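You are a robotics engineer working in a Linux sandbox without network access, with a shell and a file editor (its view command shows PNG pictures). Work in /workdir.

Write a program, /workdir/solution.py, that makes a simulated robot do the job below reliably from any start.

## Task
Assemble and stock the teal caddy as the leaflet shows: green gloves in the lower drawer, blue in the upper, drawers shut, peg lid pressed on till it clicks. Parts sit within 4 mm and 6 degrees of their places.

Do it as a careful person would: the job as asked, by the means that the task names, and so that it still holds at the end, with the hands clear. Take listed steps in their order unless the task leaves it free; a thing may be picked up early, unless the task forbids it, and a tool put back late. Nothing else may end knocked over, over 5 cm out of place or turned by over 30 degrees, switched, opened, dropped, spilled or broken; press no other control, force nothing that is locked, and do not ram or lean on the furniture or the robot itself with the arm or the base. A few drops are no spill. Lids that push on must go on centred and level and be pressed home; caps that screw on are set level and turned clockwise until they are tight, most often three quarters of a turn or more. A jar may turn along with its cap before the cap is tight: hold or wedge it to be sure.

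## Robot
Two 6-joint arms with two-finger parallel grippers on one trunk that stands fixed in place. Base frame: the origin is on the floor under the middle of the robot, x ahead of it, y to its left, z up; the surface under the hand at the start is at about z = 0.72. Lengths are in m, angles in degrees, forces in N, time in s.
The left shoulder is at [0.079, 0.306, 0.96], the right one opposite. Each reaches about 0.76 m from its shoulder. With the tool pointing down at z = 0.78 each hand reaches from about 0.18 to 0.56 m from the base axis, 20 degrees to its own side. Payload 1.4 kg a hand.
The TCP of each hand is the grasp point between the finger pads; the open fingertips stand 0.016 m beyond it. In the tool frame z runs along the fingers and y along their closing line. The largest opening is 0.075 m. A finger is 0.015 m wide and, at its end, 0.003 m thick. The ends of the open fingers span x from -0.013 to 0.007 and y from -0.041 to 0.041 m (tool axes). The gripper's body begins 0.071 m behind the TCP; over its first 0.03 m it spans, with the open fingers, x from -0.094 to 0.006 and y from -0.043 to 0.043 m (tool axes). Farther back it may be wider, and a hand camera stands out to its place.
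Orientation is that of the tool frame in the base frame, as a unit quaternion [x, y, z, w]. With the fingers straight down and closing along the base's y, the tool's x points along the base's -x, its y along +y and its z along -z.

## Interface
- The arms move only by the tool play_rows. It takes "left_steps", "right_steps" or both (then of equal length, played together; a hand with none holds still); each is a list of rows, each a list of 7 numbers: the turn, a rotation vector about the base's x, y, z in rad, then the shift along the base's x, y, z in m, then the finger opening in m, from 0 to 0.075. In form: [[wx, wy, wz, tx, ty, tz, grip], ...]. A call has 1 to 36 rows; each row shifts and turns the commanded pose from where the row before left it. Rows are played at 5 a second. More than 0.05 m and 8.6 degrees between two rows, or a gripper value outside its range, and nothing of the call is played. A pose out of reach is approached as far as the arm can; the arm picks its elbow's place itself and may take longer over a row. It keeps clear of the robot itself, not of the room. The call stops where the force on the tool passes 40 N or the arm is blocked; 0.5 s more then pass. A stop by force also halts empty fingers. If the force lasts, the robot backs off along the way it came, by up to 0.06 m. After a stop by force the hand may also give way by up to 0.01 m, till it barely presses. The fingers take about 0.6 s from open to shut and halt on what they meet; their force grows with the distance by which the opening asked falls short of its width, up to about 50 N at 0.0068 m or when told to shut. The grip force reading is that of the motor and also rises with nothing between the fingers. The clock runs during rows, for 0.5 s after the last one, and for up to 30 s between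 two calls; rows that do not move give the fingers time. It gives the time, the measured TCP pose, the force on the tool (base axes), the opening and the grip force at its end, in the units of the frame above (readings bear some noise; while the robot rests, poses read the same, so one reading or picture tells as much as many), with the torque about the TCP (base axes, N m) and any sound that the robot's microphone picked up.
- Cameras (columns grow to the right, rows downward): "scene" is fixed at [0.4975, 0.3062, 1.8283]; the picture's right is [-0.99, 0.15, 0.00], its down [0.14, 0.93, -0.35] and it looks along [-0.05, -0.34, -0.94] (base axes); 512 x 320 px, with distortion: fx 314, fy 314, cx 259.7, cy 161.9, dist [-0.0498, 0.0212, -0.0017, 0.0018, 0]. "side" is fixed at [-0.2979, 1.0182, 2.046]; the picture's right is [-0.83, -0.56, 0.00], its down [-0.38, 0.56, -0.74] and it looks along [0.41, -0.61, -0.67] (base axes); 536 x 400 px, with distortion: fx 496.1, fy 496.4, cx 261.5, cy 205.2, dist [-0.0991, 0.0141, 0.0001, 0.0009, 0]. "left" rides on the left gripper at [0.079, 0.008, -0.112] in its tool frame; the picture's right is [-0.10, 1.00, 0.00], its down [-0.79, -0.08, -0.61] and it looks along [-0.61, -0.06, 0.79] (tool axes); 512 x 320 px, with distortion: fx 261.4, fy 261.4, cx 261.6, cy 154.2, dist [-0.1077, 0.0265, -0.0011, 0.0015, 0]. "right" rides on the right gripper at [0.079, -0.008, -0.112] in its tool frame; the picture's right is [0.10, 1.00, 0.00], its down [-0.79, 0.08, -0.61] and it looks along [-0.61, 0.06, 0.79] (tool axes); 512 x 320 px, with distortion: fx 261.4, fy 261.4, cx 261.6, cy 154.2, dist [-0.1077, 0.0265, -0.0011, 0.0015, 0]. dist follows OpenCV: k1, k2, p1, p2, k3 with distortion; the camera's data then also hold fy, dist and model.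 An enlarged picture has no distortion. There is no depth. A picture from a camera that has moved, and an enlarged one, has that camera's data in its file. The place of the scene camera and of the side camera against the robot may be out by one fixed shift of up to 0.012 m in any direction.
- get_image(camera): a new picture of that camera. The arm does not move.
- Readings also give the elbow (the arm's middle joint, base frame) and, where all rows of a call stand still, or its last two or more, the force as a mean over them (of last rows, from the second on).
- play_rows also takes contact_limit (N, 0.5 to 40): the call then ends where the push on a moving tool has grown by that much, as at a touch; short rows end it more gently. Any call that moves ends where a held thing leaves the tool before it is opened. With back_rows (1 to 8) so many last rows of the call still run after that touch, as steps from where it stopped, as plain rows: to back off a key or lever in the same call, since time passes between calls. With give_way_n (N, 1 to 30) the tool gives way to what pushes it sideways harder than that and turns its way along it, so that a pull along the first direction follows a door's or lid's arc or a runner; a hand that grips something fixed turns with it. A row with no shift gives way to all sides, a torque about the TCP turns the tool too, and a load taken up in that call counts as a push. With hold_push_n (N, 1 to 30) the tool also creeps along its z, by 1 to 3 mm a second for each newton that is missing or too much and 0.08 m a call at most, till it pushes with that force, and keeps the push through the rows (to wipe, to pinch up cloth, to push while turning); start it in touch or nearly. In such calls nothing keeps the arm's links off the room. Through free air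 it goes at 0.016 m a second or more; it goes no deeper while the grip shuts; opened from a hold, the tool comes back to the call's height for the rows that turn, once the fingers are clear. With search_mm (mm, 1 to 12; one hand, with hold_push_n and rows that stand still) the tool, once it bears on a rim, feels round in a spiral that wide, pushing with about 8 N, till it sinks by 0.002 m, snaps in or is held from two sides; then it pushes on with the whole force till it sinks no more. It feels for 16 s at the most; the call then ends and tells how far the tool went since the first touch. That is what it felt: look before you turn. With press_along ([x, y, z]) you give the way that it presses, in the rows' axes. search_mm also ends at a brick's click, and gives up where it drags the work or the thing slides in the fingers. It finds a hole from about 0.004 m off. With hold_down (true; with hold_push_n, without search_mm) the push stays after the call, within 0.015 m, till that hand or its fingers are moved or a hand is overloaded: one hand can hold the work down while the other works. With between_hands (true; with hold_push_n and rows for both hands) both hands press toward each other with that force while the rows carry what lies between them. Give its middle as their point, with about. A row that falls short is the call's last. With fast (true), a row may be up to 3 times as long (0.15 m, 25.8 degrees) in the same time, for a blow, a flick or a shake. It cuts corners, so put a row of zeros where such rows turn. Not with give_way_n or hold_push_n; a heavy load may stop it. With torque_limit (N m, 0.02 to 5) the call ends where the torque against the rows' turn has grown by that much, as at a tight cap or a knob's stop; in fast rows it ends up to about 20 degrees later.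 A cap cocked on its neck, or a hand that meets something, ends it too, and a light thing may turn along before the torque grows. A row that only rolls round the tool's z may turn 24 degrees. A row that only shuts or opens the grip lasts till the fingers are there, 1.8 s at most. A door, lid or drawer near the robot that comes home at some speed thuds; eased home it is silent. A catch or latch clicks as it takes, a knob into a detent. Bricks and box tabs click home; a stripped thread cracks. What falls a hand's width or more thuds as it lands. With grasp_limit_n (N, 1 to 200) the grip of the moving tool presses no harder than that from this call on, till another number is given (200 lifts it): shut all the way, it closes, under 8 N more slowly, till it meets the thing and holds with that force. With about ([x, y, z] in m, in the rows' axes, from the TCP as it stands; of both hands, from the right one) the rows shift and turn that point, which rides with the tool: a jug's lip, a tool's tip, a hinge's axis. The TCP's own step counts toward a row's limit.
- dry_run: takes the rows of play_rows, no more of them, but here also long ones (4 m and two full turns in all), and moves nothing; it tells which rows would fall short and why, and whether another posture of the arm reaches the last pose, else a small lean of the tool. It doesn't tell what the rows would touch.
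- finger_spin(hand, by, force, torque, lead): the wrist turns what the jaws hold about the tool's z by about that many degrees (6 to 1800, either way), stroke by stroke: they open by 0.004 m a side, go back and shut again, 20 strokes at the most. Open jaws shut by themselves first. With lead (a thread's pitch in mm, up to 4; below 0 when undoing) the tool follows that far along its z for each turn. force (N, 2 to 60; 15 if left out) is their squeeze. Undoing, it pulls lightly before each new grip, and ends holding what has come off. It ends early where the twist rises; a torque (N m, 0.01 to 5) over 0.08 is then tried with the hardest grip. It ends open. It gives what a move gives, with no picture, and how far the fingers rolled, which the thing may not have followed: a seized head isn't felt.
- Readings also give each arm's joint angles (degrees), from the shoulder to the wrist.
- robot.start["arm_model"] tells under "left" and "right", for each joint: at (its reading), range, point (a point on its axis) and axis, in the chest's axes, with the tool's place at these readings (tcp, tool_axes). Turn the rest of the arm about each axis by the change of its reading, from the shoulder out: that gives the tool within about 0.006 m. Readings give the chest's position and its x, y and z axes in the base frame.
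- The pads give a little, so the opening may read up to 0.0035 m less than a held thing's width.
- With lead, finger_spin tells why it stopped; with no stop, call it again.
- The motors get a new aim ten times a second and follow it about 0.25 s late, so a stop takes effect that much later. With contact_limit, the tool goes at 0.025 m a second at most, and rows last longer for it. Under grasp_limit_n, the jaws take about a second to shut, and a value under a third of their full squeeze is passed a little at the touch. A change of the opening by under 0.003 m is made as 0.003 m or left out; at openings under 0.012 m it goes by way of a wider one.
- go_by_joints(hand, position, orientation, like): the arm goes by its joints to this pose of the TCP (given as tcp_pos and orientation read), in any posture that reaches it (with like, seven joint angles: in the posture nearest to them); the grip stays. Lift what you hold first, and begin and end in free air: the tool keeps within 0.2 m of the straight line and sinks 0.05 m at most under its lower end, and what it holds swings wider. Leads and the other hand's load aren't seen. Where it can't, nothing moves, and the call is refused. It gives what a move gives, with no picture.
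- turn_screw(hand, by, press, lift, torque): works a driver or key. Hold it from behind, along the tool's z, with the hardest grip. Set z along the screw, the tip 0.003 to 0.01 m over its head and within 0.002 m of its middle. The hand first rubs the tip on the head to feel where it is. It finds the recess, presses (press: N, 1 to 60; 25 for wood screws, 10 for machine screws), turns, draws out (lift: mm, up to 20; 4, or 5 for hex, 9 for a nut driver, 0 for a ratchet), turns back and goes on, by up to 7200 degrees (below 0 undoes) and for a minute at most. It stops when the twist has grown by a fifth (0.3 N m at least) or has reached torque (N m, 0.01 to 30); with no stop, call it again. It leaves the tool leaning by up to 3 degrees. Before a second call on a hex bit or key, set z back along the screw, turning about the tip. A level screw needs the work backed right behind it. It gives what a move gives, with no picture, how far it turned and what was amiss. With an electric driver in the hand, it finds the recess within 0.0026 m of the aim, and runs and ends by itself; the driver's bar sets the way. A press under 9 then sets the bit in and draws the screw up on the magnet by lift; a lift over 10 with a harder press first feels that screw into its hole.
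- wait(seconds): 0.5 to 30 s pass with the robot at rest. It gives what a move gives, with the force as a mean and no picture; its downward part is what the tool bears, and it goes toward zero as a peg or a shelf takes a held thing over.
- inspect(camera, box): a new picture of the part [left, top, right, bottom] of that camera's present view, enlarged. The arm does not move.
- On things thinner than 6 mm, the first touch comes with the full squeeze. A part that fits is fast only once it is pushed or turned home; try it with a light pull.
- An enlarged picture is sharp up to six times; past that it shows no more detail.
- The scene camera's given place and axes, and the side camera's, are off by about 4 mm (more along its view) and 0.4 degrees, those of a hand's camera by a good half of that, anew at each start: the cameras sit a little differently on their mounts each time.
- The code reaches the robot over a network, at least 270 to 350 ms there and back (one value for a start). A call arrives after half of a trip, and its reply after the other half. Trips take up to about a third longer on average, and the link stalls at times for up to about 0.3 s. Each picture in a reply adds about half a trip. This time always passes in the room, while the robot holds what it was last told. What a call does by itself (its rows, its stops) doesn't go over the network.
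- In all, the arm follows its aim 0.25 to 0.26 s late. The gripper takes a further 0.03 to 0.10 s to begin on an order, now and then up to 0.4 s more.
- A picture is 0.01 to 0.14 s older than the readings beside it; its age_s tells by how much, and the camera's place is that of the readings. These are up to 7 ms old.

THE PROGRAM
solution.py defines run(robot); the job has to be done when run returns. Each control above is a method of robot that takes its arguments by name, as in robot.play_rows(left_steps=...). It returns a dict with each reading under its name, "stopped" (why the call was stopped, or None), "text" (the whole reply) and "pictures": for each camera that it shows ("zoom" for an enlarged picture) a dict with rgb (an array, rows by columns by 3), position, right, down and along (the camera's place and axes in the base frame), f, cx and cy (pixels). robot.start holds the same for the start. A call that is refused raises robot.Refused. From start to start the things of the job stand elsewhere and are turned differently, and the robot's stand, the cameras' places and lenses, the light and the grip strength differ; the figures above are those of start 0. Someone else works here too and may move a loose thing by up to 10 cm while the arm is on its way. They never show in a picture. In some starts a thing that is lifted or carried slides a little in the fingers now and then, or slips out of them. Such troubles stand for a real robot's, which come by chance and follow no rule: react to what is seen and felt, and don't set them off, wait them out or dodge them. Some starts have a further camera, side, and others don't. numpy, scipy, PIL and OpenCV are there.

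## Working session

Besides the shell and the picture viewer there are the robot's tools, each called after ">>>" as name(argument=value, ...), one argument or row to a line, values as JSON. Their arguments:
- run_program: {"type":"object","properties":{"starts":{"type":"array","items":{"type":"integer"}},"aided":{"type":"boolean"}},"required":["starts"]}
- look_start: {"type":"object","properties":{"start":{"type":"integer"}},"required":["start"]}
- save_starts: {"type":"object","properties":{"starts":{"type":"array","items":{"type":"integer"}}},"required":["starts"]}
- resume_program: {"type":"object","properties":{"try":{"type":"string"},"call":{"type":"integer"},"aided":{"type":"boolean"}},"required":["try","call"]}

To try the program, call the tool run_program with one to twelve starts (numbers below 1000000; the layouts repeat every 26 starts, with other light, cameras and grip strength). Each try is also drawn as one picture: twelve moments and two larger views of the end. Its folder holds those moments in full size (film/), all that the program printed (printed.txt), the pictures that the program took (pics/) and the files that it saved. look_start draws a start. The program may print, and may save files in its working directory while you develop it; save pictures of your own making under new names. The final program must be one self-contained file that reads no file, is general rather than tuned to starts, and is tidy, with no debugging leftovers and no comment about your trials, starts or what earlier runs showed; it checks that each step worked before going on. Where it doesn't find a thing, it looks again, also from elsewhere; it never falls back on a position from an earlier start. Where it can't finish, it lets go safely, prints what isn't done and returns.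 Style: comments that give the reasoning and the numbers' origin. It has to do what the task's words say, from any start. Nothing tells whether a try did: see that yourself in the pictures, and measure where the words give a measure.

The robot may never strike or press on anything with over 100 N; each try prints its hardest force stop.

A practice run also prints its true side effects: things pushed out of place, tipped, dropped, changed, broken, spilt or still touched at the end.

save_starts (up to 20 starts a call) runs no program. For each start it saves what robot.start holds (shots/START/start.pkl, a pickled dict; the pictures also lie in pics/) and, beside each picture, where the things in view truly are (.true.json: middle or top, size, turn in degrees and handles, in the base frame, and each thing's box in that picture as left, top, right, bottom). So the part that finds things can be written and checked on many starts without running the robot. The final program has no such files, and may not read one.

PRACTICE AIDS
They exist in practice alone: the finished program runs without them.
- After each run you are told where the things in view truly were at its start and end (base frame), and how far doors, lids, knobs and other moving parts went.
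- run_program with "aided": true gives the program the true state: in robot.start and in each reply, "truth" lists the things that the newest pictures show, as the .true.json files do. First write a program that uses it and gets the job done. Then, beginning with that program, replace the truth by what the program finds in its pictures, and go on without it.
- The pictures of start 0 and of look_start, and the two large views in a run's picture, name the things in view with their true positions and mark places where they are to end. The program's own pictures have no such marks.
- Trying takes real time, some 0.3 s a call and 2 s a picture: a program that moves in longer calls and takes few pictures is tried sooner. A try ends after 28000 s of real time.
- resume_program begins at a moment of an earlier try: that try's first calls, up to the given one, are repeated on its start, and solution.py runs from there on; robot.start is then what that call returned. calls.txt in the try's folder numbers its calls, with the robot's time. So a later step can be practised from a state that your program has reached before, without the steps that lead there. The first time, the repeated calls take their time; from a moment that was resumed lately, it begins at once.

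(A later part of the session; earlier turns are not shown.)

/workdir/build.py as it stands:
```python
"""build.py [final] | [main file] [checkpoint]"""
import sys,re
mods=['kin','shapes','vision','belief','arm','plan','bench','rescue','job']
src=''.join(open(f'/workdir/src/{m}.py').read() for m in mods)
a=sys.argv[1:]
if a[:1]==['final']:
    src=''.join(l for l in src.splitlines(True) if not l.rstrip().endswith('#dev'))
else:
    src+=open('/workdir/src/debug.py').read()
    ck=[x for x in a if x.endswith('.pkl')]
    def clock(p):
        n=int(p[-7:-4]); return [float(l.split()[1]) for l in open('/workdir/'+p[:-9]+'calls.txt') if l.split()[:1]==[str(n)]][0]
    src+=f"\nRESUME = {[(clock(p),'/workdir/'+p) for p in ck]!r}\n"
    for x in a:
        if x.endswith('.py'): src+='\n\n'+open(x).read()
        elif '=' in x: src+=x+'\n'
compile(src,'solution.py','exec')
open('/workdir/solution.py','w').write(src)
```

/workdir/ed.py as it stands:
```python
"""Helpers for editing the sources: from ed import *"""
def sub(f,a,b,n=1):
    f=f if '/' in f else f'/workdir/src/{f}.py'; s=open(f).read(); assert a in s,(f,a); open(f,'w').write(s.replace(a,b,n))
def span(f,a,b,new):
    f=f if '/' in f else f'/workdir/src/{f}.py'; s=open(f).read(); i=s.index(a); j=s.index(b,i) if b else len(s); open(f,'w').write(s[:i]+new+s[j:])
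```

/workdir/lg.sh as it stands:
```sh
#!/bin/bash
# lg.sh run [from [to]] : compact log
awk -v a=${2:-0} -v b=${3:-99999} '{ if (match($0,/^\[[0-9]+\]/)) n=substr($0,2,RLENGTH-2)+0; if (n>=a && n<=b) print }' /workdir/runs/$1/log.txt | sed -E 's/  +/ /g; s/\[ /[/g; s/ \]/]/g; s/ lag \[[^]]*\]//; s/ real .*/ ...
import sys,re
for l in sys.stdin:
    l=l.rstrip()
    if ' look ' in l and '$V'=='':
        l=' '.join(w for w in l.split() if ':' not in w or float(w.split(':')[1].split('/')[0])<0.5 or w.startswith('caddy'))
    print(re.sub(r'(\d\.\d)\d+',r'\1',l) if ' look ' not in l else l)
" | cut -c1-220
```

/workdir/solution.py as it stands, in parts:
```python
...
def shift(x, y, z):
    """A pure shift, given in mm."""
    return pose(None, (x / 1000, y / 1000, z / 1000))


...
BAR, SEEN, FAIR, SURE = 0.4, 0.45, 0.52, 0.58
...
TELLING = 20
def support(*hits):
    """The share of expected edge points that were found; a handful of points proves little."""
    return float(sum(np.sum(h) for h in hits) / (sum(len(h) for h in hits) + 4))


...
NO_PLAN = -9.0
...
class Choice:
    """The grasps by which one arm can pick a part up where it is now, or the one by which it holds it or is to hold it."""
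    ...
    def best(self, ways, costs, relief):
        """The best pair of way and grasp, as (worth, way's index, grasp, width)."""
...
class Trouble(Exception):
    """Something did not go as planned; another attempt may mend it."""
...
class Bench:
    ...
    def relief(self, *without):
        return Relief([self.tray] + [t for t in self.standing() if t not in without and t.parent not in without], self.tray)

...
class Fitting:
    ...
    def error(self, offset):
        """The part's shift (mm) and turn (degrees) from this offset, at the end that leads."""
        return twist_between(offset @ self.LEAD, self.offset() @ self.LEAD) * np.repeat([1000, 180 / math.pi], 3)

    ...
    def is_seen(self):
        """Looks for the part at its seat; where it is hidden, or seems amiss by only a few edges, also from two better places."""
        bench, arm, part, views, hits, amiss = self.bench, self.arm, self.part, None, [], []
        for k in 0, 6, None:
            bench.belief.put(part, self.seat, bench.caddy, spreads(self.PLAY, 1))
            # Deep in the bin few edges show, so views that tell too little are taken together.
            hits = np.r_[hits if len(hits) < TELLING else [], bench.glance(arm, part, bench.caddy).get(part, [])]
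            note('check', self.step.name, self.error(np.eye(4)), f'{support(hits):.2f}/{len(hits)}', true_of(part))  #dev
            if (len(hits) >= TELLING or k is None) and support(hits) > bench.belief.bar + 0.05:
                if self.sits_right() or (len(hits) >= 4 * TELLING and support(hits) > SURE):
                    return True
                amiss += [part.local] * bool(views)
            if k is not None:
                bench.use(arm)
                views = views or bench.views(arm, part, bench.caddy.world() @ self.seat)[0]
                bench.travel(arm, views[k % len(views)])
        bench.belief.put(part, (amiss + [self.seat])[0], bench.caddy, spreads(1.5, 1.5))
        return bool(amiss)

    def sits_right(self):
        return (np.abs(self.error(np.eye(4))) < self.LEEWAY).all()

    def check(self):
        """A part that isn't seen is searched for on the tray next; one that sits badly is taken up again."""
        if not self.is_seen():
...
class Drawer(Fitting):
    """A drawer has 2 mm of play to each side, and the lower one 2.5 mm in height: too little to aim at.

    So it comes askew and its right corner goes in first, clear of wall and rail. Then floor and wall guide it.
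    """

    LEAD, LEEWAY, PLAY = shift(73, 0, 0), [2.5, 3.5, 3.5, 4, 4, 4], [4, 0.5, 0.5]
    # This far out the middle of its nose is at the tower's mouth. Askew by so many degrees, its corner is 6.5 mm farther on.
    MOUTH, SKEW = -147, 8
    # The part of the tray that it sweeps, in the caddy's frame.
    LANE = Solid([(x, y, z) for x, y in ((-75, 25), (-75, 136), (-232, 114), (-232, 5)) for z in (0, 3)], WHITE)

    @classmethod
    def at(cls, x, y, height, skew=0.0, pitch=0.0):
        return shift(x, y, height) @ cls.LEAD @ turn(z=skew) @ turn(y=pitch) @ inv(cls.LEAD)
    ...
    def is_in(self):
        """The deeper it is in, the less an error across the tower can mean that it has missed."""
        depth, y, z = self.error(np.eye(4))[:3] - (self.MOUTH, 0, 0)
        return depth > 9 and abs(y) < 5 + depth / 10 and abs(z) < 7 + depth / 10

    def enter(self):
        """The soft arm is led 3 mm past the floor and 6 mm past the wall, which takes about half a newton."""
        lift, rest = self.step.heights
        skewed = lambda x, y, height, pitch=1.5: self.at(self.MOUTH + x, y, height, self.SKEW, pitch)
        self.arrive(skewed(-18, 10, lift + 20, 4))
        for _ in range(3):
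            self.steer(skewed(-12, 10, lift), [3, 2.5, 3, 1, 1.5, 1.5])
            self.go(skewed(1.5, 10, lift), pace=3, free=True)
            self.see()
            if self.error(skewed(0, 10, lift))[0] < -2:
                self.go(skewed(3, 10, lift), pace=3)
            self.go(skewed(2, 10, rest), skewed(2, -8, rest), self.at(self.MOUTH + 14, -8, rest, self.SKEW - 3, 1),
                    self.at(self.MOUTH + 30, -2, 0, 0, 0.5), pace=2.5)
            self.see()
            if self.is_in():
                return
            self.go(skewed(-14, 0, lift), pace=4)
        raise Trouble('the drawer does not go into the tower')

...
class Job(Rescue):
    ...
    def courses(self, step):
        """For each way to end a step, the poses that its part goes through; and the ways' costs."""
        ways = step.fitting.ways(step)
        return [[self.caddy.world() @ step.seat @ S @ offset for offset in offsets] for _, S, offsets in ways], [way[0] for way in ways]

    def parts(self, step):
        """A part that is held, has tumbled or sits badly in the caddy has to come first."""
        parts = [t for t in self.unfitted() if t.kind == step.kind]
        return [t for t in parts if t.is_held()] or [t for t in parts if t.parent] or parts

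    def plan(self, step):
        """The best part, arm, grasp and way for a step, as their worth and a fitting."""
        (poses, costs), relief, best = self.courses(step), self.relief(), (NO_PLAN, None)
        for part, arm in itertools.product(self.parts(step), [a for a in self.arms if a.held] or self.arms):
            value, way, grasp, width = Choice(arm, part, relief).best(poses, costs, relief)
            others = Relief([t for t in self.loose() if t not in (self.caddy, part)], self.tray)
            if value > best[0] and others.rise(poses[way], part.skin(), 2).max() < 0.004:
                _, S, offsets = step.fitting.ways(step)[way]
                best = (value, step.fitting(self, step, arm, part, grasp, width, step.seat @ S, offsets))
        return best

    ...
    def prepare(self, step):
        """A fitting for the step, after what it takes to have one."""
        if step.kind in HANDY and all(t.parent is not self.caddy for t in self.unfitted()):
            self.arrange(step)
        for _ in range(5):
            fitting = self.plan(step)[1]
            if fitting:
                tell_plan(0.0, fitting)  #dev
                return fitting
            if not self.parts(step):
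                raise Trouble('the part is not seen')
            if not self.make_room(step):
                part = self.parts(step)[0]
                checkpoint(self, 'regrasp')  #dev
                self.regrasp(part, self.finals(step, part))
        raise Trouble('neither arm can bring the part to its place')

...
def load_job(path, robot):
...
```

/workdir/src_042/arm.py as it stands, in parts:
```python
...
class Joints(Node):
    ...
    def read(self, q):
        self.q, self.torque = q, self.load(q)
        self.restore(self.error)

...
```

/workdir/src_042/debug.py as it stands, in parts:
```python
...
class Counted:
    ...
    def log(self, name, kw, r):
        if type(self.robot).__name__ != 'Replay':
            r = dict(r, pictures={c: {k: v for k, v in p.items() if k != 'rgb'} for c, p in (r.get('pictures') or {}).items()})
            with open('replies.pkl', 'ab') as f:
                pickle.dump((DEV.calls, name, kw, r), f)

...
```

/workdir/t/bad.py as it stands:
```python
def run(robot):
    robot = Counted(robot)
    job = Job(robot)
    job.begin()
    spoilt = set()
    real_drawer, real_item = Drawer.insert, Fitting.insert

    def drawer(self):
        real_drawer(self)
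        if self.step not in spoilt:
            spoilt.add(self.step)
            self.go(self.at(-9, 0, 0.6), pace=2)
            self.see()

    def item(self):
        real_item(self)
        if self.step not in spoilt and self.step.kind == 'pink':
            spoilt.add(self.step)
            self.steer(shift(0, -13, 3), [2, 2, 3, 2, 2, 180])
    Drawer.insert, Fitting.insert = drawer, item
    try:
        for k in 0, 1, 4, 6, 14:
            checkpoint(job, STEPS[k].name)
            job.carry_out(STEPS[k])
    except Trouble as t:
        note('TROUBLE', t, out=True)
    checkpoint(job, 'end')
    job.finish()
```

```bash
cd /workdir && cat src/plan.py; python3 slips.py runs/03[1-9]_start* runs/04[12]_start* 2>&1 | tail -40
```

```text
# ---------------------------------------------------------------- room for the hand, and choice of grasp

class Relief:
    """The height of everything on the tray in 1 mm cells, also grown by several gaps.

    A pose that clears it can be reached and left straight from above.
    """

    GAPS = (0, 2, 4, 7, 14)

    def __init__(self, things, tray):
        self.origin, self.shape = tray.world()[:2, 3] - (0.45, 0.65), (900, 1300)
        self.height = np.full(self.shape, TRAY_Z, np.float32)
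        for T, solids in [(tray.world(), SHAPES['beyond'])] + [(t.world(), t.solids) for t in things]:
            for s in solids:
                self.add(T, s)
        self.grown = {}

    def add(self, T, solid):
        V = apply(T, solid.corners)
        cells = np.clip(np.round((V[:, :2] - self.origin) * 1000), 0, np.array(self.shape) - 1).astype(np.int32)
        low = cells.min(0)
        mask = np.zeros(cells.max(0) - low + 1, np.uint8)
        cv2.fillConvexPoly(mask, cv2.convexHull(np.ascontiguousarray((cells - low)[:, ::-1])), 1)
        ij = np.argwhere(mask) + low
        N = solid.normals @ T[:3, :3].T
        offsets, up = solid.offsets + N @ T[:3, 3], N[:, 2] > 0.3
        z = ((offsets[up] - (ij / 1000 + self.origin) @ N[up, :2].T) / N[up, 2]).min(1, initial=V[:, 2].max())
        self.height[tuple(ij.T)] = np.maximum(self.height[tuple(ij.T)], z)

    def rise(self, poses, points, gap):
        """How far each pose of these points has to rise to keep this gap (mm); below 0 where it has more."""
        if gap not in self.grown:
            disc = cv2.getStructuringElement(cv2.MORPH_ELLIPSE, (2 * gap + 1,) * 2)
            self.grown[gap] = cv2.dilate(self.height, disc) + np.float32(gap / 1000)
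        poses, points, rises = np.array(poses, np.float32), points.astype(np.float32), [np.zeros(0)]
        for first in range(0, len(poses), 100):
            T = poses[first:first + 100]
            X = T[:, :3, :3] @ points.T + T[:, :3, 3:]
            i, j = (np.clip(((X[:, k] - np.float32(self.origin[k])) * 1000 + 0.5).astype(np.int32), 0, self.shape[k] - 1)
                    for k in (0, 1))
            rises.append((self.grown[gap][i, j] - X[:, 2]).max(1))
        return np.concatenate(rises)

    def room(self, poses, points):
        """A mark for the gap that each pose keeps: below 0 where it collides, 1 from 7 mm on."""
        marks, left = np.full(len(poses), -1.0), np.arange(len(poses))
        for gap, mark in zip(self.GAPS, (0.1, 0.55, 0.9, 1.0)):
            left = left[self.rise(poses[left], points, gap) < 0]
            marks[left] = mark
        return marks


def pinches(width, azimuths, tilts, places, cost=lambda *place: 0.0):
    """Grasps of an upright part: the tool's pose in the part's frame, the width (m) and a cost.

    The places are the TCP's (forward, up) in mm. A steep tool sees more, so lean costs a little.
    """
    return [(turn(z=azimuth) @ shift(x, 0, z) @ aim(0, tilt), width / 1000, tilt / 400 + cost(x, z))
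            for x, z in places for azimuth in azimuths for tilt in tilts]


def wall_pinches(width, walls, places, height, cost=0.0):
    """Grasps of the walls that run along x at these y."""
    return [(shift(0, y, 0) @ G, *rest) for y in walls
            for G, *rest in pinches(width, [0], TILTS, [(x, height) for x in places], lambda x, z: cost + abs(x) / 300)]


ALL_ROUND, EITHER_END, TILTS = range(0, 360, 10), (0, 180), range(10, 61, 5)
GRASPS = dict(
    long=pinches(4, [0], TILTS, [(x, 55) for x in range(-55, 1, 5)], lambda x, z: abs(x) / 500),
    short=pinches(4, [0], TILTS, [(x, 42) for x in range(-25, 6, 10)], lambda x, z: abs(x + 5) / 300),
    drawer=pinches(9.4, [0], TILTS, itertools.product((-90, -92, -94, -96), (26, 29, 32)), lambda x, z: (z - x) / 100)
    + wall_pinches(2.5, (-46, 46), (-50, -20, 10, 40), 36, 1.5),
    green=pinches(55, EITHER_END, TILTS, itertools.product(range(-45, 46, 10), (18, 22)), lambda x, z: (z + abs(x + 45)) / 500),
    lid=pinches(22, ALL_ROUND, TILTS, [(0, 33)]),
    tape=pinches(49, ALL_ROUND, TILTS, [(0, 19)]),
    red=pinches(56, EITHER_END, TILTS, itertools.product((-11, -3, 8), (68, 74)), lambda x, z: z / 200 + abs(x + 3) / 50)
    + pinches(36, (90, 270), TILTS, [(-15, 72), (0, 72), (15, 72)], lambda x, z: 0.6),
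    pink=pinches(22, ALL_ROUND, TILTS, [(0, 106)]),
    brown=pinches(19, ALL_ROUND, TILTS, [(0, 74)]),
    yellow=pinches(39, ALL_ROUND, TILTS, [(0, 74)]),
    purple=pinches(34, ALL_ROUND, TILTS, [(0, 68)]),
    caddy=wall_pinches(3, [26.5], range(-60, 1, 15), 96))
GRASPS['blue'] = GRASPS['green']


def openings(width):
    """The fingers come down with 9 mm to spare on either side, or with 4 mm where a neighbour stands close."""
    return min(width + 0.018, Arm.OPEN), min(width + 0.008, Arm.OPEN)


NO_PLAN = -9.0


def worth(*marks):
    """The worst mark decides; the others break ties."""
    return np.min(marks, 0) + 0.1 * np.sum(marks, 0)


class Choice:
    """The grasps by which one arm can pick a part up where it is now, or the one by which it holds it or is to hold it."""

    def __init__(self, arm, part, relief, grasp=None, width=None):
        self.arm = arm
        if part is arm.held and grasp is None:
            grasp, width = inv(part.local), arm.width
        if width:
            self.grasps, self.widths, self.costs, self.eases, self.rooms = grasp[None], [width], [0], [1], [1]
            return
        G, widths, costs = (np.array(column) for column in zip(*GRASPS[part.kind]))
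        picks = part.world() @ G
        marks = np.minimum(arm.ease(picks), arm.ease(shift(0, 0, 60) @ picks))
        rooms = np.full(len(G), -1.0)
        for width in set(widths):
            for opening, most in zip(openings(width), (1, 0.3)):
                i = np.flatnonzero((marks > 0) & (widths == width) & (rooms < 0.3))
                rooms[i] = np.maximum(rooms[i], np.minimum(relief.room(picks[i], arm.skin(opening)), most))
        good = rooms > 0
        self.grasps, self.widths, self.costs = G[good], widths[good], costs[good] - costs.min()
        self.eases, self.rooms = marks[good], rooms[good]

    def placings(self, ways):
        """For each way (poses that the part goes through) and each grasp: the tool's poses, and the ease of the worst."""
        tools = np.array(ways)[:, None] @ self.grasps[None, :, None]
        return tools, self.arm.ease(tools).reshape(tools.shape[:3]).min(2)

    def best(self, ways, costs, relief):
        """The best pair of way and grasp, as (worth, way's index, grasp, width)."""
        best = (NO_PLAN, None, None, None)
        if not len(self.grasps) or not len(ways):
            return best
        tools, eases = self.placings(ways)
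        costs = np.add.outer(costs, self.costs)
        hoped = worth(*np.broadcast_arrays(eases, self.eases, self.rooms, 1.0)) - costs
        for k in np.argsort(-hoped, None)[:3000]:
            i, j = np.unravel_index(k, hoped.shape)
            if hoped[i, j] <= best[0]:
                break
            room = relief.room(tools[i, j], self.arm.skin(self.widths[j] + 0.005)).min()
            value = worth(eases[i, j], self.eases[j], self.rooms[j], room) - costs[i, j]
            if min(room, eases[i, j]) > 0 and value > best[0]:
                best = (value, i, self.grasps[j], self.widths[j])
        return best
   the back divider right 0 [457]   rub 1.50
   the back divider right 0 [460]   rub 2.50
   the back divider right 0 [463]   rub 3.50
   the back divider right 0 [483]   rub 1.50
   the back divider right 0 [486]   rub 2.50
   the back divider right 0 [489]   rub 3.50
   the back divider right 0 [509]   rub 1.50
   the back divider right 0 [512]   rub 2.50
   the back divider right 0 [515]   rub 3.50
   the back divider right 0 [520] TROUBLE the divider does not go into its slots
   the back divider right 0 [551]   rub 1.50
   the back divider right 0 [554]   rub 2.50
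   the back divider right 0 [557]   rub 3.50
   the back divider right 0 [577]   rub 1.50
   the back divider right 0 [580]   rub 2.50
   the back divider right 0 [583]   rub 3.50
   the back divider right 0 [600]   rub 1.50
   the back divider right 0 [603]   rub 2.50
   the back divider right 0 [606]   rub 3.50
   the back divider right 0 [611] TROUBLE the divider does not go into its slots
   the back divider right 0 [611] TROUBLE the back divider could not be fitted
== runs/033_start216
   the back divider right 0 [108]   reconsider short 0.34 0.90
   the back divider right 0 [120]   rub 1.50
   the back divider right 0 [123]   rub 2.50
== runs/033_start217
   the upper drawer left 1. [239] TROUBLE the drawer is not where it was
   the upper drawer left 1. [249] lost drawer 0.31 16.90
   the yellow tub right 1.3 [442] TROUBLE the right arm was stopped: row 2 (row 2: the arm would meet the other arm; short by 0.003 m and 0.0 degrees)
   the yellow tub right 1.3 [446] TROUBLE the left arm was stopped: stopped in row 2 (left hand): the arm was blocked (arm near the other arm); the commanded pose is now the meas
== runs/033_start218
   the tape roll left 1.21  [310] TROUBLE the tape is not where it was
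   the tape roll left 1.21  [320] lost tape 0.01 14.80
== runs/033_start219
== runs/034_start0
Traceback (most recent call last):
  File "/workdir/slips.py", line 7, in <module>
    for l in open(run+'/log.txt'):
             ~~~~^^^^^^^^^^^^^^^^
FileNotFoundError: [Errno 2] No such file or directory: 'runs/034_start0/log.txt'
```

```bash
cd /workdir && cat src/rescue.py; ./lg.sh 045_start266 190 226; ./lg.sh 045_start217 160 200
```

```text
# ---------------------------------------------------------------- parts that have fallen over

def misfit(seen, expected):
    """From 0 to 1: how unlike tones are to the expected ones. Shadows darken, and strong colours vary more."""
    change = seen - expected
    light = change[..., 0] / np.where(change[..., 0] < 0, 0.9, 0.4)
    hue = np.linalg.norm(change[..., 1:], axis=-1) / (0.15 + 0.6 * np.linalg.norm(expected[..., 1:], axis=-1))
    return np.minimum(light ** 2 + hue ** 2, 1)


class Evidence:
    """Rays about 3 mm apart through an enlarged picture, with how badly the known scene accounts for each."""

    def __init__(self, picture, thing, scene):
        self.picture, self.thing, self.eye = picture, thing, picture.node.world()[:3, 3]
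        self.pitch = 0.003 * picture.f[0] / np.linalg.norm(thing.world()[:3, 3] - self.eye)
        uv = np.dstack(np.meshgrid(*(np.arange(0, n, self.pitch) for n in picture.size)))
        self.shape = uv.shape[:2]
        self.rays, seen = picture.rays(uv.reshape(-1, 2)), tones(picture.at(uv)).reshape(-1, 3)
        depth, colour, normal, which = cast(self.eye, self.rays, scene)
        expected = tones(shade(colour, normal))
        # The picture's cast, and its brightness where there is no shadow. Each known thing may differ from that a little.
        offset = lambda where: np.percentile((seen - expected)[where], (70, 50, 50), 0).diagonal()
        self.seen = seen = seen - offset(which >= 0)
        offsets = {k: np.clip(offset(which == k), -0.2, 0.2) for k in set(which)}
        expected += np.array([offsets[k] for k in which])
        # The known things may be a ray off. Of the room beyond the tray nothing is known.
        near = [np.roll(expected.reshape(*self.shape, 3), k, (0, 1)).reshape(-1, 3) for k in itertools.product((-1, 0, 1), repeat=2)]
        self.odd = np.where(which < 0, 0.2, misfit(self.seen, np.array(near)).min(0))
        self.depth = depth

    def gain(self, T):
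        """How many more rays are accounted for with the thing at pose T."""
        way = apply(T, self.thing.middle) - self.eye
        i = np.flatnonzero(self.rays @ way > math.sqrt(max(way @ way - np.sum((self.thing.high - self.thing.low) ** 2) / 4, 0)))
        depth, colour, normal, which = cast(self.eye, self.rays[i], [Node(T, None, self.thing.solids)])
        shown = (which == 0) & (depth < self.depth[i])
        return np.sum(self.odd[i[shown]] - misfit(self.seen[i[shown]], tones(shade(colour[shown], normal[shown]))) - 0.05)

    def clues(self, X):
        """For points in space, how much better one of the thing's colours accounts for what is seen there."""
        colours = np.array(list({tuple(s.colour * light) for s in self.thing.solids for light in (0.7, 1)}))
        clues = np.maximum(self.odd - misfit(self.seen, tones(colours)[:, None]).min(0) - 0.1, 0.01)
        uv = self.picture.project(X)
        i = np.ravel_multi_index(np.round(uv / self.pitch).astype(int).T[::-1], self.shape, 'clip')
        hidden = ~self.picture.inside(uv, 0) | (np.linalg.norm(X - self.eye, axis=1) > self.depth[i] + 0.004)
        return np.where(hidden, 0.1, cv2.blur(clues.reshape(self.shape), (3, 3)).ravel()[i])


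def fallen_poses(thing, evidences, relief, spots, rng):
    """Tries a thing in random turns through these spots, and breeds the poses that rest on something and suit the pictures."""
    middle, points = pose(None, thing.middle), skin(thing.solids, 0.008) - thing.middle
    aside = np.array([shift(x, y, 0) for x, y in ((4, 0), (-4, 0), (0, 4), (0, -4))])

    def amiss(T):
        """How far the thing is sunk into what is below, or (under 0) afloat. It may lean on a wall."""
        rises = relief.rise(aside @ T, points, 0)
        return np.clip(0, rises.min(), rises.max())

    def rated(T):
        T = pose(None, (0, 0, amiss(T) * rng.integers(2))) @ T
        return sum(e.gain(T @ inv(middle)) for e in evidences) - 15 * math.log1p((amiss(T) / 0.003) ** 2), T

    pool = [rated(pose(R, spot - R @ rng.choice(points) * 0.8)) for R, spot in zip(Rotation.random(len(spots), rng).as_matrix(), spots)]
    for size in 0.8 ** np.arange(9):
        kept = []
        for gain, T in sorted(pool, key=lambda pair: -pair[0]):
            if len(kept) < max(30 * size, 8) and all(max(apart(T, other)) > 25 * size for _, other in kept):
                kept.append((gain, T))
        pool = kept + [rated(nudged(T, rng.normal(size=6) * size * spreads(12, 18) * rng.uniform(0, 1, 6)))
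                       for _, T in kept for _ in range(300 // len(kept))]
    return [T @ inv(middle) for _, T in kept]


def within(solids, points, gap=0.0):
    """Which of the points lie in one of the solids, or within about this gap of it."""
    return np.any([(points @ s.normals.T - s.offsets).max(-1) < gap for s in solids], 0)


def any_pinches(part, count, rng):
    """Random grasps across the pieces of a part, from any side, with their widths. Many won't get a hold."""
    low, high = np.stack([(s.corners.min(0), s.corners.max(0)) for s in part.solids], 1)[:, rng.integers(len(part.solids), size=count)]
    across = np.eye(3)[rng.integers(3, size=count)] * rng.choice((-1, 1), (count, 1))
    along = np.cross(across, rng.normal(size=(count, 3)))
    along /= np.linalg.norm(along, axis=1)[:, None]
    points = low + (high - low) * np.where(across, 0.5, rng.random((count, 3))) - along * rng.uniform(0, 0.013, (count, 1))
    frames, widths = np.dstack([np.cross(across, along), across, along]), np.abs((high - low) * across).sum(1)
    return [(turn(z=360 * rng.random() * part.round) @ pose(R, p), width) for R, p, width in zip(frames, points, widths) if width < 0.07]


def hold(part, grasp, width):
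    """The share of the pads that bears on the part; 0 where something of it stands proud of that."""
    layers = [(x, side * (500 * width + out), z) for out in (-0.7, 1) for side in (-1, 1) for x in (-5, -0.5, 4) for z in np.arange(-8, 13.1, 1.5)]
    inner, outer = within(part.solids, apply(grasp, np.array(layers) / 1000)).reshape(2, 2, -1)
    return inner.all(0).mean() * (not outer.any())


class Rescue(Bench):
    """Finds a part that has tumbled, takes it as it lies, and passes it from hand to hand till it is held the right way."""

    # How far back along its fingers a hand waits before and after a handover (mm).
    ALOOF = 90

    def peer(self, thing, pictures):
        """An enlarged picture of where a thing is thought to be, from a hand and from another side than these, or None."""
        middle = apply(thing.world(), thing.middle)
        ways = np.array([middle - picture.node.world()[:3, 3] for picture in pictures])
        ways /= np.linalg.norm(ways, axis=1)[:, None]
        options = []
        for arm in self.arms:
            views, merit = self.views(arm, thing, thing.world(), mark=lambda view, way: np.linalg.norm(ways - way, axis=1).min())
            options += [(merit(view), arm, view) for view in views[:1] if not arm.held]
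        if not options:
            return None
        _, arm, view = max(options, key=lambda option: option[0])
        self.use(arm)
        self.travel(arm, view)
        self.glance(arm)
        picture = arm.picture(middle + 0.1 * np.array(list(itertools.product((-1, 1), repeat=3))))
        # The picture keeps its place when the hand moves on.
        picture.node = self.belief.add(Node(np.eye(4), arm.camera), spreads(0.1, 0.02))
        self.belief.rehang(picture.node, None)
        return picture

    def fit_fallen(self, thing, poses, evidences):
        """Of these poses the one whose edges fit the pictures best, as (support, pose). Its faces have to show as well."""
        saved, fits = self.belief.save(), [(0, thing.world())]
        for T in poses:
            self.belief.put(thing, inv(self.tray.world()) @ T, self.tray, spreads(5, 15), pose(None, thing.middle))
            hits = self.belief.register([e.picture for e in evidences], [thing], [self.tray] + self.standing()).get(thing, [])
            T = thing.world()
            self.belief.restore(saved)
            fits.append((support(hits) * (len(hits) > 2 * TELLING and sum(e.gain(T) for e in evidences) > 10), T))
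        note('  fallen', thing.kind, *[f'{s:.2f}:{np.round(1000 * apply(T, thing.middle))}/{math.degrees(math.acos(T[2, 2])):.0f}' for s, T in fits[1:]])  #dev
        return max(fits, key=lambda fit: fit[0])

    def locate(self, thing):
        """Finds a thing however it lies, in up to five views. Where it was seen standing, that pose is tried first."""
        known, last = thing in self.things, thing.world()
        standing = bool(max(apart(last, on_tray(last))) < 3)
        if known:
            self.lose(thing)
        # What slips lands near the hand, but may roll anywhere.
        places = np.vstack([self.rng.normal(last[:2, 3], 0.07, (100000, 2)),
                            self.rng.uniform(-1, 1, (100000, 2)) * (0.19, 0.39) + self.tray.world()[:2, 3]])
        places = places[places[:, 0] < self.tray.world()[0, 3] + 0.2]
        points = np.c_[places, TRAY_Z + self.rng.uniform(0, 0.13, len(places))]
        pictures, chances, evidences, best, picture = [], np.ones(len(points)), [], (0, last), self.overview()
        while picture:
            pictures.append(picture)
            evidences.append(Evidence(picture, thing, self.scene()))
            chances *= evidences[-1].clues(points)
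            spots = self.rng.choice(points, 1200, p=chances ** 2 / np.sum(chances ** 2))
            crowds = (np.linalg.norm(spots[:, None] - spots, axis=2) < 0.04).sum(1)
            thing.local = last if standing and len(pictures) == 1 else pose(None, spots[crowds.argmax()] - thing.middle)
            checkpoint(self, 'fallen', (thing, pictures, evidences, spots, truths(thing.kind)))  #dev
            if len(pictures) > 1:
                poses = fallen_poses(thing, evidences, self.relief(), spots, self.rng) if len(pictures) > 2 else []
                best = self.fit_fallen(thing, poses + [last] * standing + [best[1]] * bool(best[0]), evidences)
            picture = len(pictures) < 5 and best[0] < (FAIR if standing and len(pictures) < 3 else 0.8) and self.peer(thing, pictures)
        T = max((best[1] @ S for S in thing.flips), key=lambda T: 2 * T[2, 2] + T[0, 0] + T[1, 0])
        if best[0] < FAIR:
            thing.local = last
            if known:
                self.adopt(thing, last)
        elif max(apart(T, on_tray(T))) < 3:
            self.adopt(thing, on_tray(T))
        else:
            self.adopt(thing, T, self.tray)
        note('located', thing.kind, best[0], 1000 * apply(thing.world(), thing.middle), 'tilt', math.degrees(math.acos(T[2, 2])), truths(thing.kind))  #dev
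        show(self, pictures[1:], 'fallen')  #dev

    def is_open_to(self, arm, part, grasp, opening):
        """Whether the open hand can come along its fingers to this grasp without touching the part."""
        return not any(within(part.solids, apply(grasp @ shift(0, 0, -mm), arm.skin(opening)), 0.0025).any() for mm in (0, 15, 35))

    def picks(self, part, grasps):
        """Those of the grasps by which an arm can take the part where it lies, as (worth, arm, grasp, width), best first."""
        relief, above, picks = self.relief(part), self.relief(), []
        tools = part.world() @ np.array([grasp for grasp, _ in grasps])
        tips = [apply(tool, [(x, y * (width / 2 + 0.005), 0.0135) for x in (-0.005, 0.005) for y in (-1, 1)]) for tool, (_, width) in zip(tools, grasps)]
        free = relief.rise([pose(None, X) for X in np.vstack(tips)], np.zeros((1, 3)), 0).reshape(-1, 4).max(1) < 0
        for arm in self.arms:
            eases = np.min([arm.ease(T) for T in (tools, tools @ shift(0, 0, -45), shift(0, 0, 60) @ tools)], 0)
            for k in np.flatnonzero(free & (eases > 0.05) & (tools[:, 2, 2] < -0.3))[:2000]:
                grasp, width = grasps[k]
                share = hold(part, grasp, width)
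                for opening, most in zip(openings(width), (1, 0.3)) if share > 0.1 else ():
                    way, points = [tools[k] @ shift(0, 0, -mm) for mm in (0, 20, 45)], arm.skin(opening)
                    # The fingertips may come down to the tray, so only the gap to their sides counts.
                    room = np.mean([relief.rise(way, points, gap).max() < gap / 1000 for gap in (0, 2, 4, 7)]) * most
                    if room and above.rise(way[2:], points, 4)[0] < 0 and self.is_open_to(arm, part, grasp, opening):
                        # A hold at the very tips is made sure of by coming down on what is below.
                        picks.append((worth(eases[k], room, min(2 * share, 1)) - 3 * np.linalg.norm(grasp[:3, 3] - part.middle),
                                      arm, grasp @ shift(0, 0, 2 * (share < 0.3)), width))
                        break
        return sorted(picks, key=lambda pick: -pick[0])

    def stations(self, arm):
        """Poses over the near part of the tray in which the hand can easily offer a part."""
        places = self.rng.uniform((-0.2, -0.12, 0.16), (-0.05, 0.12, 0.3), (8000, 3)) + self.tray.world()[:3, 3] * (1, 0, 1)
        tools = np.array([pose(R, p) for R, p in zip(Rotation.random(len(places), self.rng).as_matrix(), places)])
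        return tools[np.minimum(arm.ease(tools), arm.ease(tools @ shift(0, 0, -self.ALOOF))) > 0.5]

    def meeting(self, part, giver, stations, grasp, width, other, other_width):
        """One of the giver's stations at which the second hand can take the part by the other grasp, or None."""
        taker, across, relief = self.partner(giver), inv(grasp) @ other, None
        hand, points = giver.solids(openings(width)[0]), taker.skin(openings(other_width)[0])
        if any(within(hand, apply(T, points), 0.006).any() for mm in (0, 25, 50) for T in (across @ shift(0, 0, -mm), shift(0, 0, mm) @ across)):
            return None
        takers = stations @ across
        eases = np.minimum(taker.ease(takers), taker.ease(takers @ shift(0, 0, -self.ALOOF)))
        # The arms' errors are known best, and the cameras have the tray behind them, where the hands point down.
        for k in [k for k in np.argsort(0.3 * (stations + takers)[:, 2, 2] - eases) if eases[k] > 0.4][:6]:
            relief = relief or self.relief(part)
            load = np.c_[apply(stations[k] @ inv(grasp), part.corners()), np.full(len(part.corners()), 0.01)]
            pair = (giver, stations[k]), (taker, takers[k])
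            if relief.rise([np.eye(4)], load[:, :3], 14)[0] < 0 and all(self.has_way(*a, *b, load, relief) for a, b in (pair, pair[::-1])):
                return stations[k]
        return None

    def has_way(self, arm, tool, other, other_tool, load, relief):
        """Whether an arm gets to this pose and back to its rest, while the other one holds the load at that pose."""
        aloof, balls = tool @ shift(0, 0, -self.ALOOF), other.balls(other_tool)
        return (relief.rise([tool, aloof], arm.skin(Arm.OPEN), 14).max() < 0 and gap_between(arm.balls(tool)[:9], balls) > self.berth
                and all(gap_between(arm.balls(T), np.vstack([balls, load])) > 0.005 for T in arm.arc(aloof, arm.rest)[::4]))

    def hand_over(self, giver, station, grasp, width):
        taker, part = self.partner(giver), giver.held
        self.use(giver)
        self.travel(giver, station)
        self.look(giver, part)
        self.watcher, taker.grip = giver, openings(width)[0]
        self.travel(taker, part.world() @ grasp @ shift(0, 0, -self.ALOOF))
        try:
            self.look(taker, part)
            self.pick(taker, part, grasp, width, True)
            # Should it have to be put back, it is laid down as this hand holds it.
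            tool = pose(aim(0, 25)[:3, :3], apply(giver.source, part.middle))
            taker.source = shift(0, 0, 1000 * self.relief().rise([tool], self.body(taker), 2)[0]) @ tool @ part.local
        finally:
            free = taker if giver.held else giver
            free.set_grip(openings(width if free is taker else giver.width)[0])
            self.go(free, free.tool.world() @ shift(0, 0, -self.ALOOF), pace=8)
            self.use(self.partner(free))

    def regrasp(self, part, finals):
        """Makes the next move toward one of these grasps (for each arm: grasp and width): a pick or a handover."""
        stations = {arm: self.stations(arm) for arm in self.arms}
        if part.is_held():
            picks = [(0, arm, inv(part.local), arm.width) for arm in self.arms if arm.held is part]
        else:
            picks = self.picks(part, any_pinches(part, 40000, self.rng))
            direct = [pick for arm in self.arms if finals[arm] for pick in self.picks(part, finals[arm]) if pick[1] is arm]
            picks = [pick for pick in picks[:30] if pick[0] > picks[0][0] - 0.4]
            note('picks', *[f'{p[0]:.2f}{p[1].hand[0]}{1000 * p[3]:.0f}' for p in picks], 'direct', *[f'{p[0]:.2f}' for p in direct[:5]])  #dev
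            if direct and direct[0][0] > max([pick[0] - 0.6 for pick in picks], default=NO_PLAN):
                return self.take_up(part, *direct[0][1:])

        if not picks:
            raise Trouble(f'neither hand can take the {part.kind} as it lies')

        def passing(giver, grasp, width, others):
            return next(((T, *other) for other in others for T in [self.meeting(part, giver, stations[giver], grasp, width, *other)]
                         if T is not None), None)

        targets = finals
        for relay in range(5):
            if relay:
                # Where no pick leads to a final grasp, the other hand takes the part anyhow and gives it back.
                firm = [pinch for pinch in any_pinches(part, 1500, self.rng) if hold(part, *pinch) > 0.45
                        and self.is_open_to(self.arms[0], part, pinch[0], openings(pinch[1])[0])][:80]
                targets = {arm: [pinch for pinch in firm if passing(arm, *pinch, finals[self.partner(arm)][:15])] for arm in self.arms}
            for _, arm, grasp, width in picks:
                way = passing(arm, grasp, width, targets[self.partner(arm)])
                if way:
                    note('regrasp', arm.hand, 'relay', relay, grasp[:3, 3] * 1000, width * 1000, 'then', way[1][:3, 3] * 1000, way[2] * 1000, 'at', way[0][:3, 3] * 1000, way[0][:3, 2], (way[0] @ inv(grasp) @ way[1])[:3, 2])  #dev
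                    return self.hand_over(arm, *way) if part.is_held() else self.take_up(part, arm, grasp, width)
        raise Trouble(f'the hands find no way to turn the {part.kind} between them')

    def take_up(self, part, arm, grasp, width):
        self.use(arm)
        self.pick(arm, part, grasp, width, True)
        self.go(arm, shift(0, 0, 60) @ arm.tool.world(), pace=5)
        self.look(arm, part)
[190] look left caddy:0.92/386
[190] check the lower drawer [-6.0 0.6 0.8 -0.1 -0.0 -0.3] 0.8/138 off [-2 -5 0] tilt 0
[190] TROUBLE the part does not sit right
[190] checkpoint trouble
[191] l tcp [517.3 -27.1 781.2] F [2.7, -1.5, -1.4] op 39.2
[192] r tcp [394.4 -250.9 878.7] F [0.5, -0.9, -1.3] op 20.0
[192] route top 960.0 ease 1.0
[193] l tcp [200.0 448.4 961.3] F [0.1, -0.2, 0.2] op 39.2
[193] route top 960.0 ease 1.0
[194] r tcp [200.5 -451.4 961.8] F [-0.1, -0.5, -0.8] op 20.0
[198] lost blue 0.6 0.0
[198] found blue 0.6 [478.6 127.9] -1.0
[198] shunt drawer left 2.5 [627.3 -28.9] to [657.3 96.0] at [-96. 0. 26.]
[198] route top 961.3 ease 1.0
[199] l tcp [533.0 -28.6 798.6] F [4.0, -3.3, 0.1] op 27.3
[200] look left caddy:0.85/232
[201] l tcp [531.6 -30.8 774.5] F [-1.8, 1.5, -0.3] op 27.3
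[202] look left caddy:0.89/218
[203] l tcp [531.3 -29.1 750.9] F [-5.1, 3.1, 1.0] op 27.3
[204] l tcp [534.4 -31.4 753.8] F [-4.0, 3.1, 1.6] op 27.3
[205] l tcp [528.9 -28.5 750.5] F [-1.2, 0.3, -0.9] op 27.3
[206] l tcp [533.0 -30.1 754.1] F [-4.5, 3.7, 1.0] op 27.3
[207] l tcp [534.1 -30.9 757.3] F [-0.6, 0.8, 0.4] op 9.2
[207] route top 882.7 ease 0.7
[208] l tcp [553.5 99.8 769.7] F [-0.5, -0.2, -0.8] op 9.2
[209] reconsider caddy 0.0 0.1
[209] reconsider drawer 0.5 0.5
[209] look left caddy:0.08/91
[210] l tcp [559.7 97.7 756.8] F [-0.5, 0.6, 0.6] op 9.2
[211] l tcp [564.3 95.9 759.1] F [-0.9, -0.5, 0.6] op 16.3
[212] l tcp [570.2 95.7 801.7] F [2.8, -2.4, -2.0] op 16.3
[212] plan the lower drawer left 0.0 turn 0.0 last 0.0 at [-94. 0. 29.] azimuth 0 tilt 45
[212] route top 960.0 ease 1.0
[213] l tcp [200.3 450.5 960.1] F [1.4, 0.5, 0.2] op 16.3
[213] route top 961.8 ease 1.0
[214] r tcp [394.1 -249.3 881.5] F [0.2, 0.4, 1.5] op 20.0
[215] reconsider caddy 0.1 0.2
[215] reconsider arms 0.3 0.3
[215] look right caddy:0.19/211 long:0.08/40
[215] watch 0.9 0.9 [393.7 -248.6 881.3]
[215] route top 960.1 ease 1.0
[216] l tcp [585.0 217.2 798.7] F [-2.5, 0.5, 0.9] op 27.3
[217] look left caddy:0.60/33 drawer:0.49/100
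[218] l tcp [579.7 216.3 773.6] F [2.4, 0.5, 0.3] op 27.3
[219] reconsider caddy 0.0 0.4
[219] look left caddy:0.08/35 blue:0.42/40
[220] l tcp [582.9 216.4 752.5] F [-0.9, -0.7, 0.0] op 27.3
[221] l tcp [583.6 216.6 753.1] F [-1.4, 0.6, 0.4] op 9.2
[221] route top 901.3 ease 1.0
[222] l tcp [375.2 -44.2 792.1] F [-0.7, -0.6, 0.2] op 9.2
[224] reconsider caddy 0.3 0.8
[224] reconsider drawer 0.1 0.2
[224] look left caddy:0.80/162 drawer:0.15/42 lid:0.46/29
[224] TROUBLE the drawer is not where it was
[224] checkpoint trouble
[225] l tcp [374.9 -44.6 791.5] F [-0.2, -0.3, -0.3] op 9.2
[226] r tcp [394.9 -248.7 880.5] F [0.2, -0.2, -0.2] op 27.1
[226] route top 960.0 ease 1.0
[160] look left caddy:0.88/413
[160] check the lower drawer [-7.2 0.3 1.4 -0.0 -0.2 -0.5] 0.7/136 off [-9 -7 0] tilt 0
[160] TROUBLE the part does not sit right
[160] checkpoint trouble
[161] l tcp [468.7 51.8 781.8] F [-0.2, -0.3, -0.3] op 39.0
[162] r tcp [396.0 -126.6 853.7] F [0.1, 0.0, 0.0] op 19.8
[162] route top 960.0 ease 1.0
[163] l tcp [199.3 447.7 961.5] F [-1.2, -2.1, -2.5] op 39.0
[163] route top 960.0 ease 1.0
[164] r tcp [199.5 -451.2 960.9] F [0.2, -0.4, -0.1] op 19.8
[170] lost blue 0.6 1.1
[170] found blue 0.6 [420.6 224.6] -0.8
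[170] shunt drawer left 2.4 [577.4 48.5] to [575.1 171.2] at [-96. 0. 26.]
[170] route top 961.5 ease 1.0
[171] l tcp [481.9 50.8 800.1] F [-0.3, -0.7, -0.1] op 27.2
[172] look left caddy:0.91/190 lid:0.42/21
[173] l tcp [481.3 51.0 774.6] F [-1.1, 0.8, 1.0] op 27.2
[174] look left caddy:0.86/190
[175] l tcp [483.0 49.3 755.4] F [-0.2, -0.3, 1.2] op 27.2
[176] l tcp [480.8 50.5 754.1] F [2.1, -1.9, -1.2] op 27.2
[177] l tcp [480.4 50.3 753.9] F [0.2, -0.9, -0.2] op 9.3
[177] route top 878.8 ease 1.0
[178] l tcp [464.8 175.0 763.8] F [-0.2, -0.1, -1.1] op 9.3
[179] reconsider drawer 0.4 0.6
[179] look left caddy:0.29/111 long:0.41/13 drawer:0.48/42
[180] l tcp [476.8 173.4 752.9] F [-6.5, 3.1, 4.2] op 9.3
[181] l tcp [483.6 171.2 756.8] F [-2.6, 1.0, 2.1] op 16.3
[182] l tcp [493.5 169.2 798.8] F [-0.3, 0.4, -0.6] op 16.3
[182] plan the lower drawer left 0.0 turn 0.0 last 0.0 at [-96. 0. 26.] azimuth 0 tilt 30
[182] route top 960.0 ease 1.0
[183] l tcp [200.3 448.7 960.1] F [-0.5, 0.3, 0.0] op 16.3
[183] route top 960.9 ease 1.0
[184] r tcp [396.2 -126.6 855.5] F [-0.9, 1.0, 1.7] op 19.8
[185] reconsider caddy 0.1 0.3
[185] reconsider arms 0.3 0.3
[185] look right caddy:0.10/202 drawer:0.22/17 drawer:0.19/10 long:0.11/35
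[185] TROUBLE the caddy is not where it was
[185] checkpoint trouble
[186] r tcp [397.1 -126.9 855.1] F [-0.6, -0.4, 1.0] op 26.9
[186] route top 960.0 ease 1.0
[187] r tcp [196.3 -448.0 959.1] F [0.4, 0.4, -0.4] op 26.9
[193] lost caddy 0.1 15.0
[193] lost drawer 0.2 9.2
[193] lost blue 0.6 1.6
[193] found caddy 0.5 [573.4 99.5] -1.8
[193] found blue 0.6 [421.0 224.3] -0.8
[193] left drawer 0.2 3.1
[193] left drawer 0.2 3.1
[194] look left caddy:0.74/45
[194] check the lower drawer [0.2 0.0 0.0 0.1 0.0 0.1] 0.4/3 off [-8 -3 -1] tilt 0
[194] route top 960.6 ease 1.0
[195] l tcp [403.3 162.0 854.2] F [0.4, 0.3, 0.0] op 16.3
[196] look left lid:0.31/26 caddy:0.90/232
[196] check the lower drawer [2.3 -0.5 0.8 0.0 -0.6 0.1] 0.8/57 off [-5 -6 -1] tilt 0
[196] checkpoint the upper drawer
[196] plan the upper drawer left 0.0 turn 0.0 last 0.0 at [-96. 0. 29.] azimuth 0 tilt 25
[196] route top 960.0 ease 1.0
[197] l tcp [199.9 448.1 959.7] F [0.5, 0.0, -0.5] op 16.3
[197] route top 959.1 ease 1.0
[198] r tcp [386.5 7.8 907.8] F [-1.3, -0.1, 0.5] op 26.9
[199] look right caddy:0.86/199
[199] watch 0.9 0.9 [387.2 7.5 908.1]
[199] route top 959.7 ease 1.0
[200] l tcp [523.0 313.4 796.9] F [-1.4, -0.2, 2.0] op 27.2
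```

```bash
cd /workdir && python3 - <<'EOF'
import glob,re
for d in sorted(glob.glob('runs/03[1-36]_start*')+glob.glob('runs/04[12]_start*')+glob.glob('runs/02*_start*')):
    try: L=open(d+'/log.txt').read().splitlines()
    except: continue
    step=''
    for i,l in enumerate(L):
        if ' plan ' in l: step=' '.join(l.split()[2:5]); last=''; n0=i
        if '  at ' in l: last=l[:70]
        if 'TROUBLE' in l and 'left the tool' in l:
            print(d[5:],step,'|',last,'|',re.search(r'row \d+',l)[0])
EOF
```

```text
032_start188 the lower drawer |  | row 10
032_start192 the long divider |  | row 16
033_start209 the pink bottle |  | row 9
033_start213 the lower drawer |  | row 7
036_start232 the peg lid |  | row 8
036_start236 the peg lid |  | row 6
041_start262 the green gloves |  | row 6
041_start262 the green gloves |  | row 6
041_start262 the upper drawer |  | row 6
041_start264 the green gloves |  | row 8
041_start269 the upper drawer |  | row 5
042_start188 the pink bottle |  | row 5
042_start192 the blue gloves |  | row 7
042_start215 the lower drawer |  | row 8
042_start232 the upper drawer |  | row 6
042_start232 the upper drawer |  | row 6
```

```bash
cd /workdir && python3 - <<'EOF'
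from ed import *
sub('job','''    LEAD, LEEWAY, PLAY = shift(73, 0, 0), [2.5, 3.5, 3.5, 4, 4, 4], [4, 0.5, 0.5]''','''    LEAD, PLAY = shift(73, 0, 0), [4, 0.5, 0.5]''')
sub('job','''    def enter(self):
        """The soft arm''','''    def sits_right(self):
        return self.is_in() and self.error(np.eye(4))[0] > -2.8

    def enter(self):
        """The soft arm''')
sub('job','len(hits) >= 4 * TELLING and support(hits) > SURE','len(hits) >= 3 * TELLING and support(hits) > SURE')
sub('job','''        (poses, costs), relief, best = self.courses(step), self.relief(), (NO_PLAN, None)
        for part, arm in itertools.product(self.parts(step), [a for a in self.arms if a.held] or self.arms):
            value, way, grasp, width = Choice(arm, part, relief).best(poses, costs, relief)
''','''        (poses, costs), relief, best = self.courses(step), self.relief(), (NO_PLAN, None)
        for part, arm in itertools.product(self.parts(step), [a for a in self.arms if a.held] or self.arms):
            # A part that sits badly in the caddy is not in its own way.
            value, way, grasp, width = Choice(arm, part, relief).best(poses, costs, self.relief(part) if part.parent else relief)
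''')
sub('job','''            if not self.parts(step):
                raise Trouble('the part is not seen')
''','''            if not self.parts(step):
                raise Trouble('the part is not seen')
            # Lifting a drawer that is in the tower would lift the caddy with it.
            if step.kind == 'drawer' and self.parts(step)[0].parent is self.caddy:
                break
''')
EOF
python3 build.py t/bad.py && cat > /tmp/pl.py <<'EOF'
import sys,os,types
os.chdir('/tmp')
exec(open('/workdir/solution.py').read())
import glob
for d,n in (('215',179),('266',190),('217',160),('217',234),('192',138),('192',208)):
    job=load_job(f'/workdir/runs/045_start{d}/ck{n:03d}.pkl',types.SimpleNamespace(Refused=KeyError))
    step=job.fitting.step
    for a in job.arms: a.parked=True
    v,f=job.plan(step)
    print(d,n,step.name,v,f and (f.arm.hand,f.grasp[:3,3]*1000,f.is_in(),f.sits_right(),f.error(np.eye(4))))
EOF
python3 /tmp/pl.py
```

```text
215 179 the lower drawer 1.2349999999999997 ('left', array([-96.,   0.,  29.]), np.True_, np.False_, array([-6.77,  0.09,  0.81, -0.12, -0.05, -0.64]))
266 190 the lower drawer 1.2349999999999997 ('left', array([-96.,   0.,  29.]), np.True_, np.False_, array([-6.05,  0.63,  0.86, -0.11, -0.09, -0.3 ]))
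217 160 the lower drawer 1.18 ('left', array([-96.,   0.,  26.]), np.True_, np.False_, array([-7.28,  0.31,  1.47, -0.06, -0.23, -0.57]))
217 234 the upper drawer 1.1324999999999998 ('left', array([-96.,   0.,  32.]), np.True_, np.False_, array([-5.18,  1.04,  2.63,  0.36, -0.41, -0.31]))
192 138 the lower drawer 1.1316858340283706 ('right', array([-94.,   0.,  32.]), np.True_, np.False_, array([-6.36,  1.43,  1.46, -0.49, -0.41, -0.01]))
192 208 the upper drawer 1.0766915635984926 ('right', array([-96.,   0.,  29.]), np.True_, np.False_, array([-5.5 ,  0.84,  2.5 ,  0.18, -0.37, -0.41]))
```

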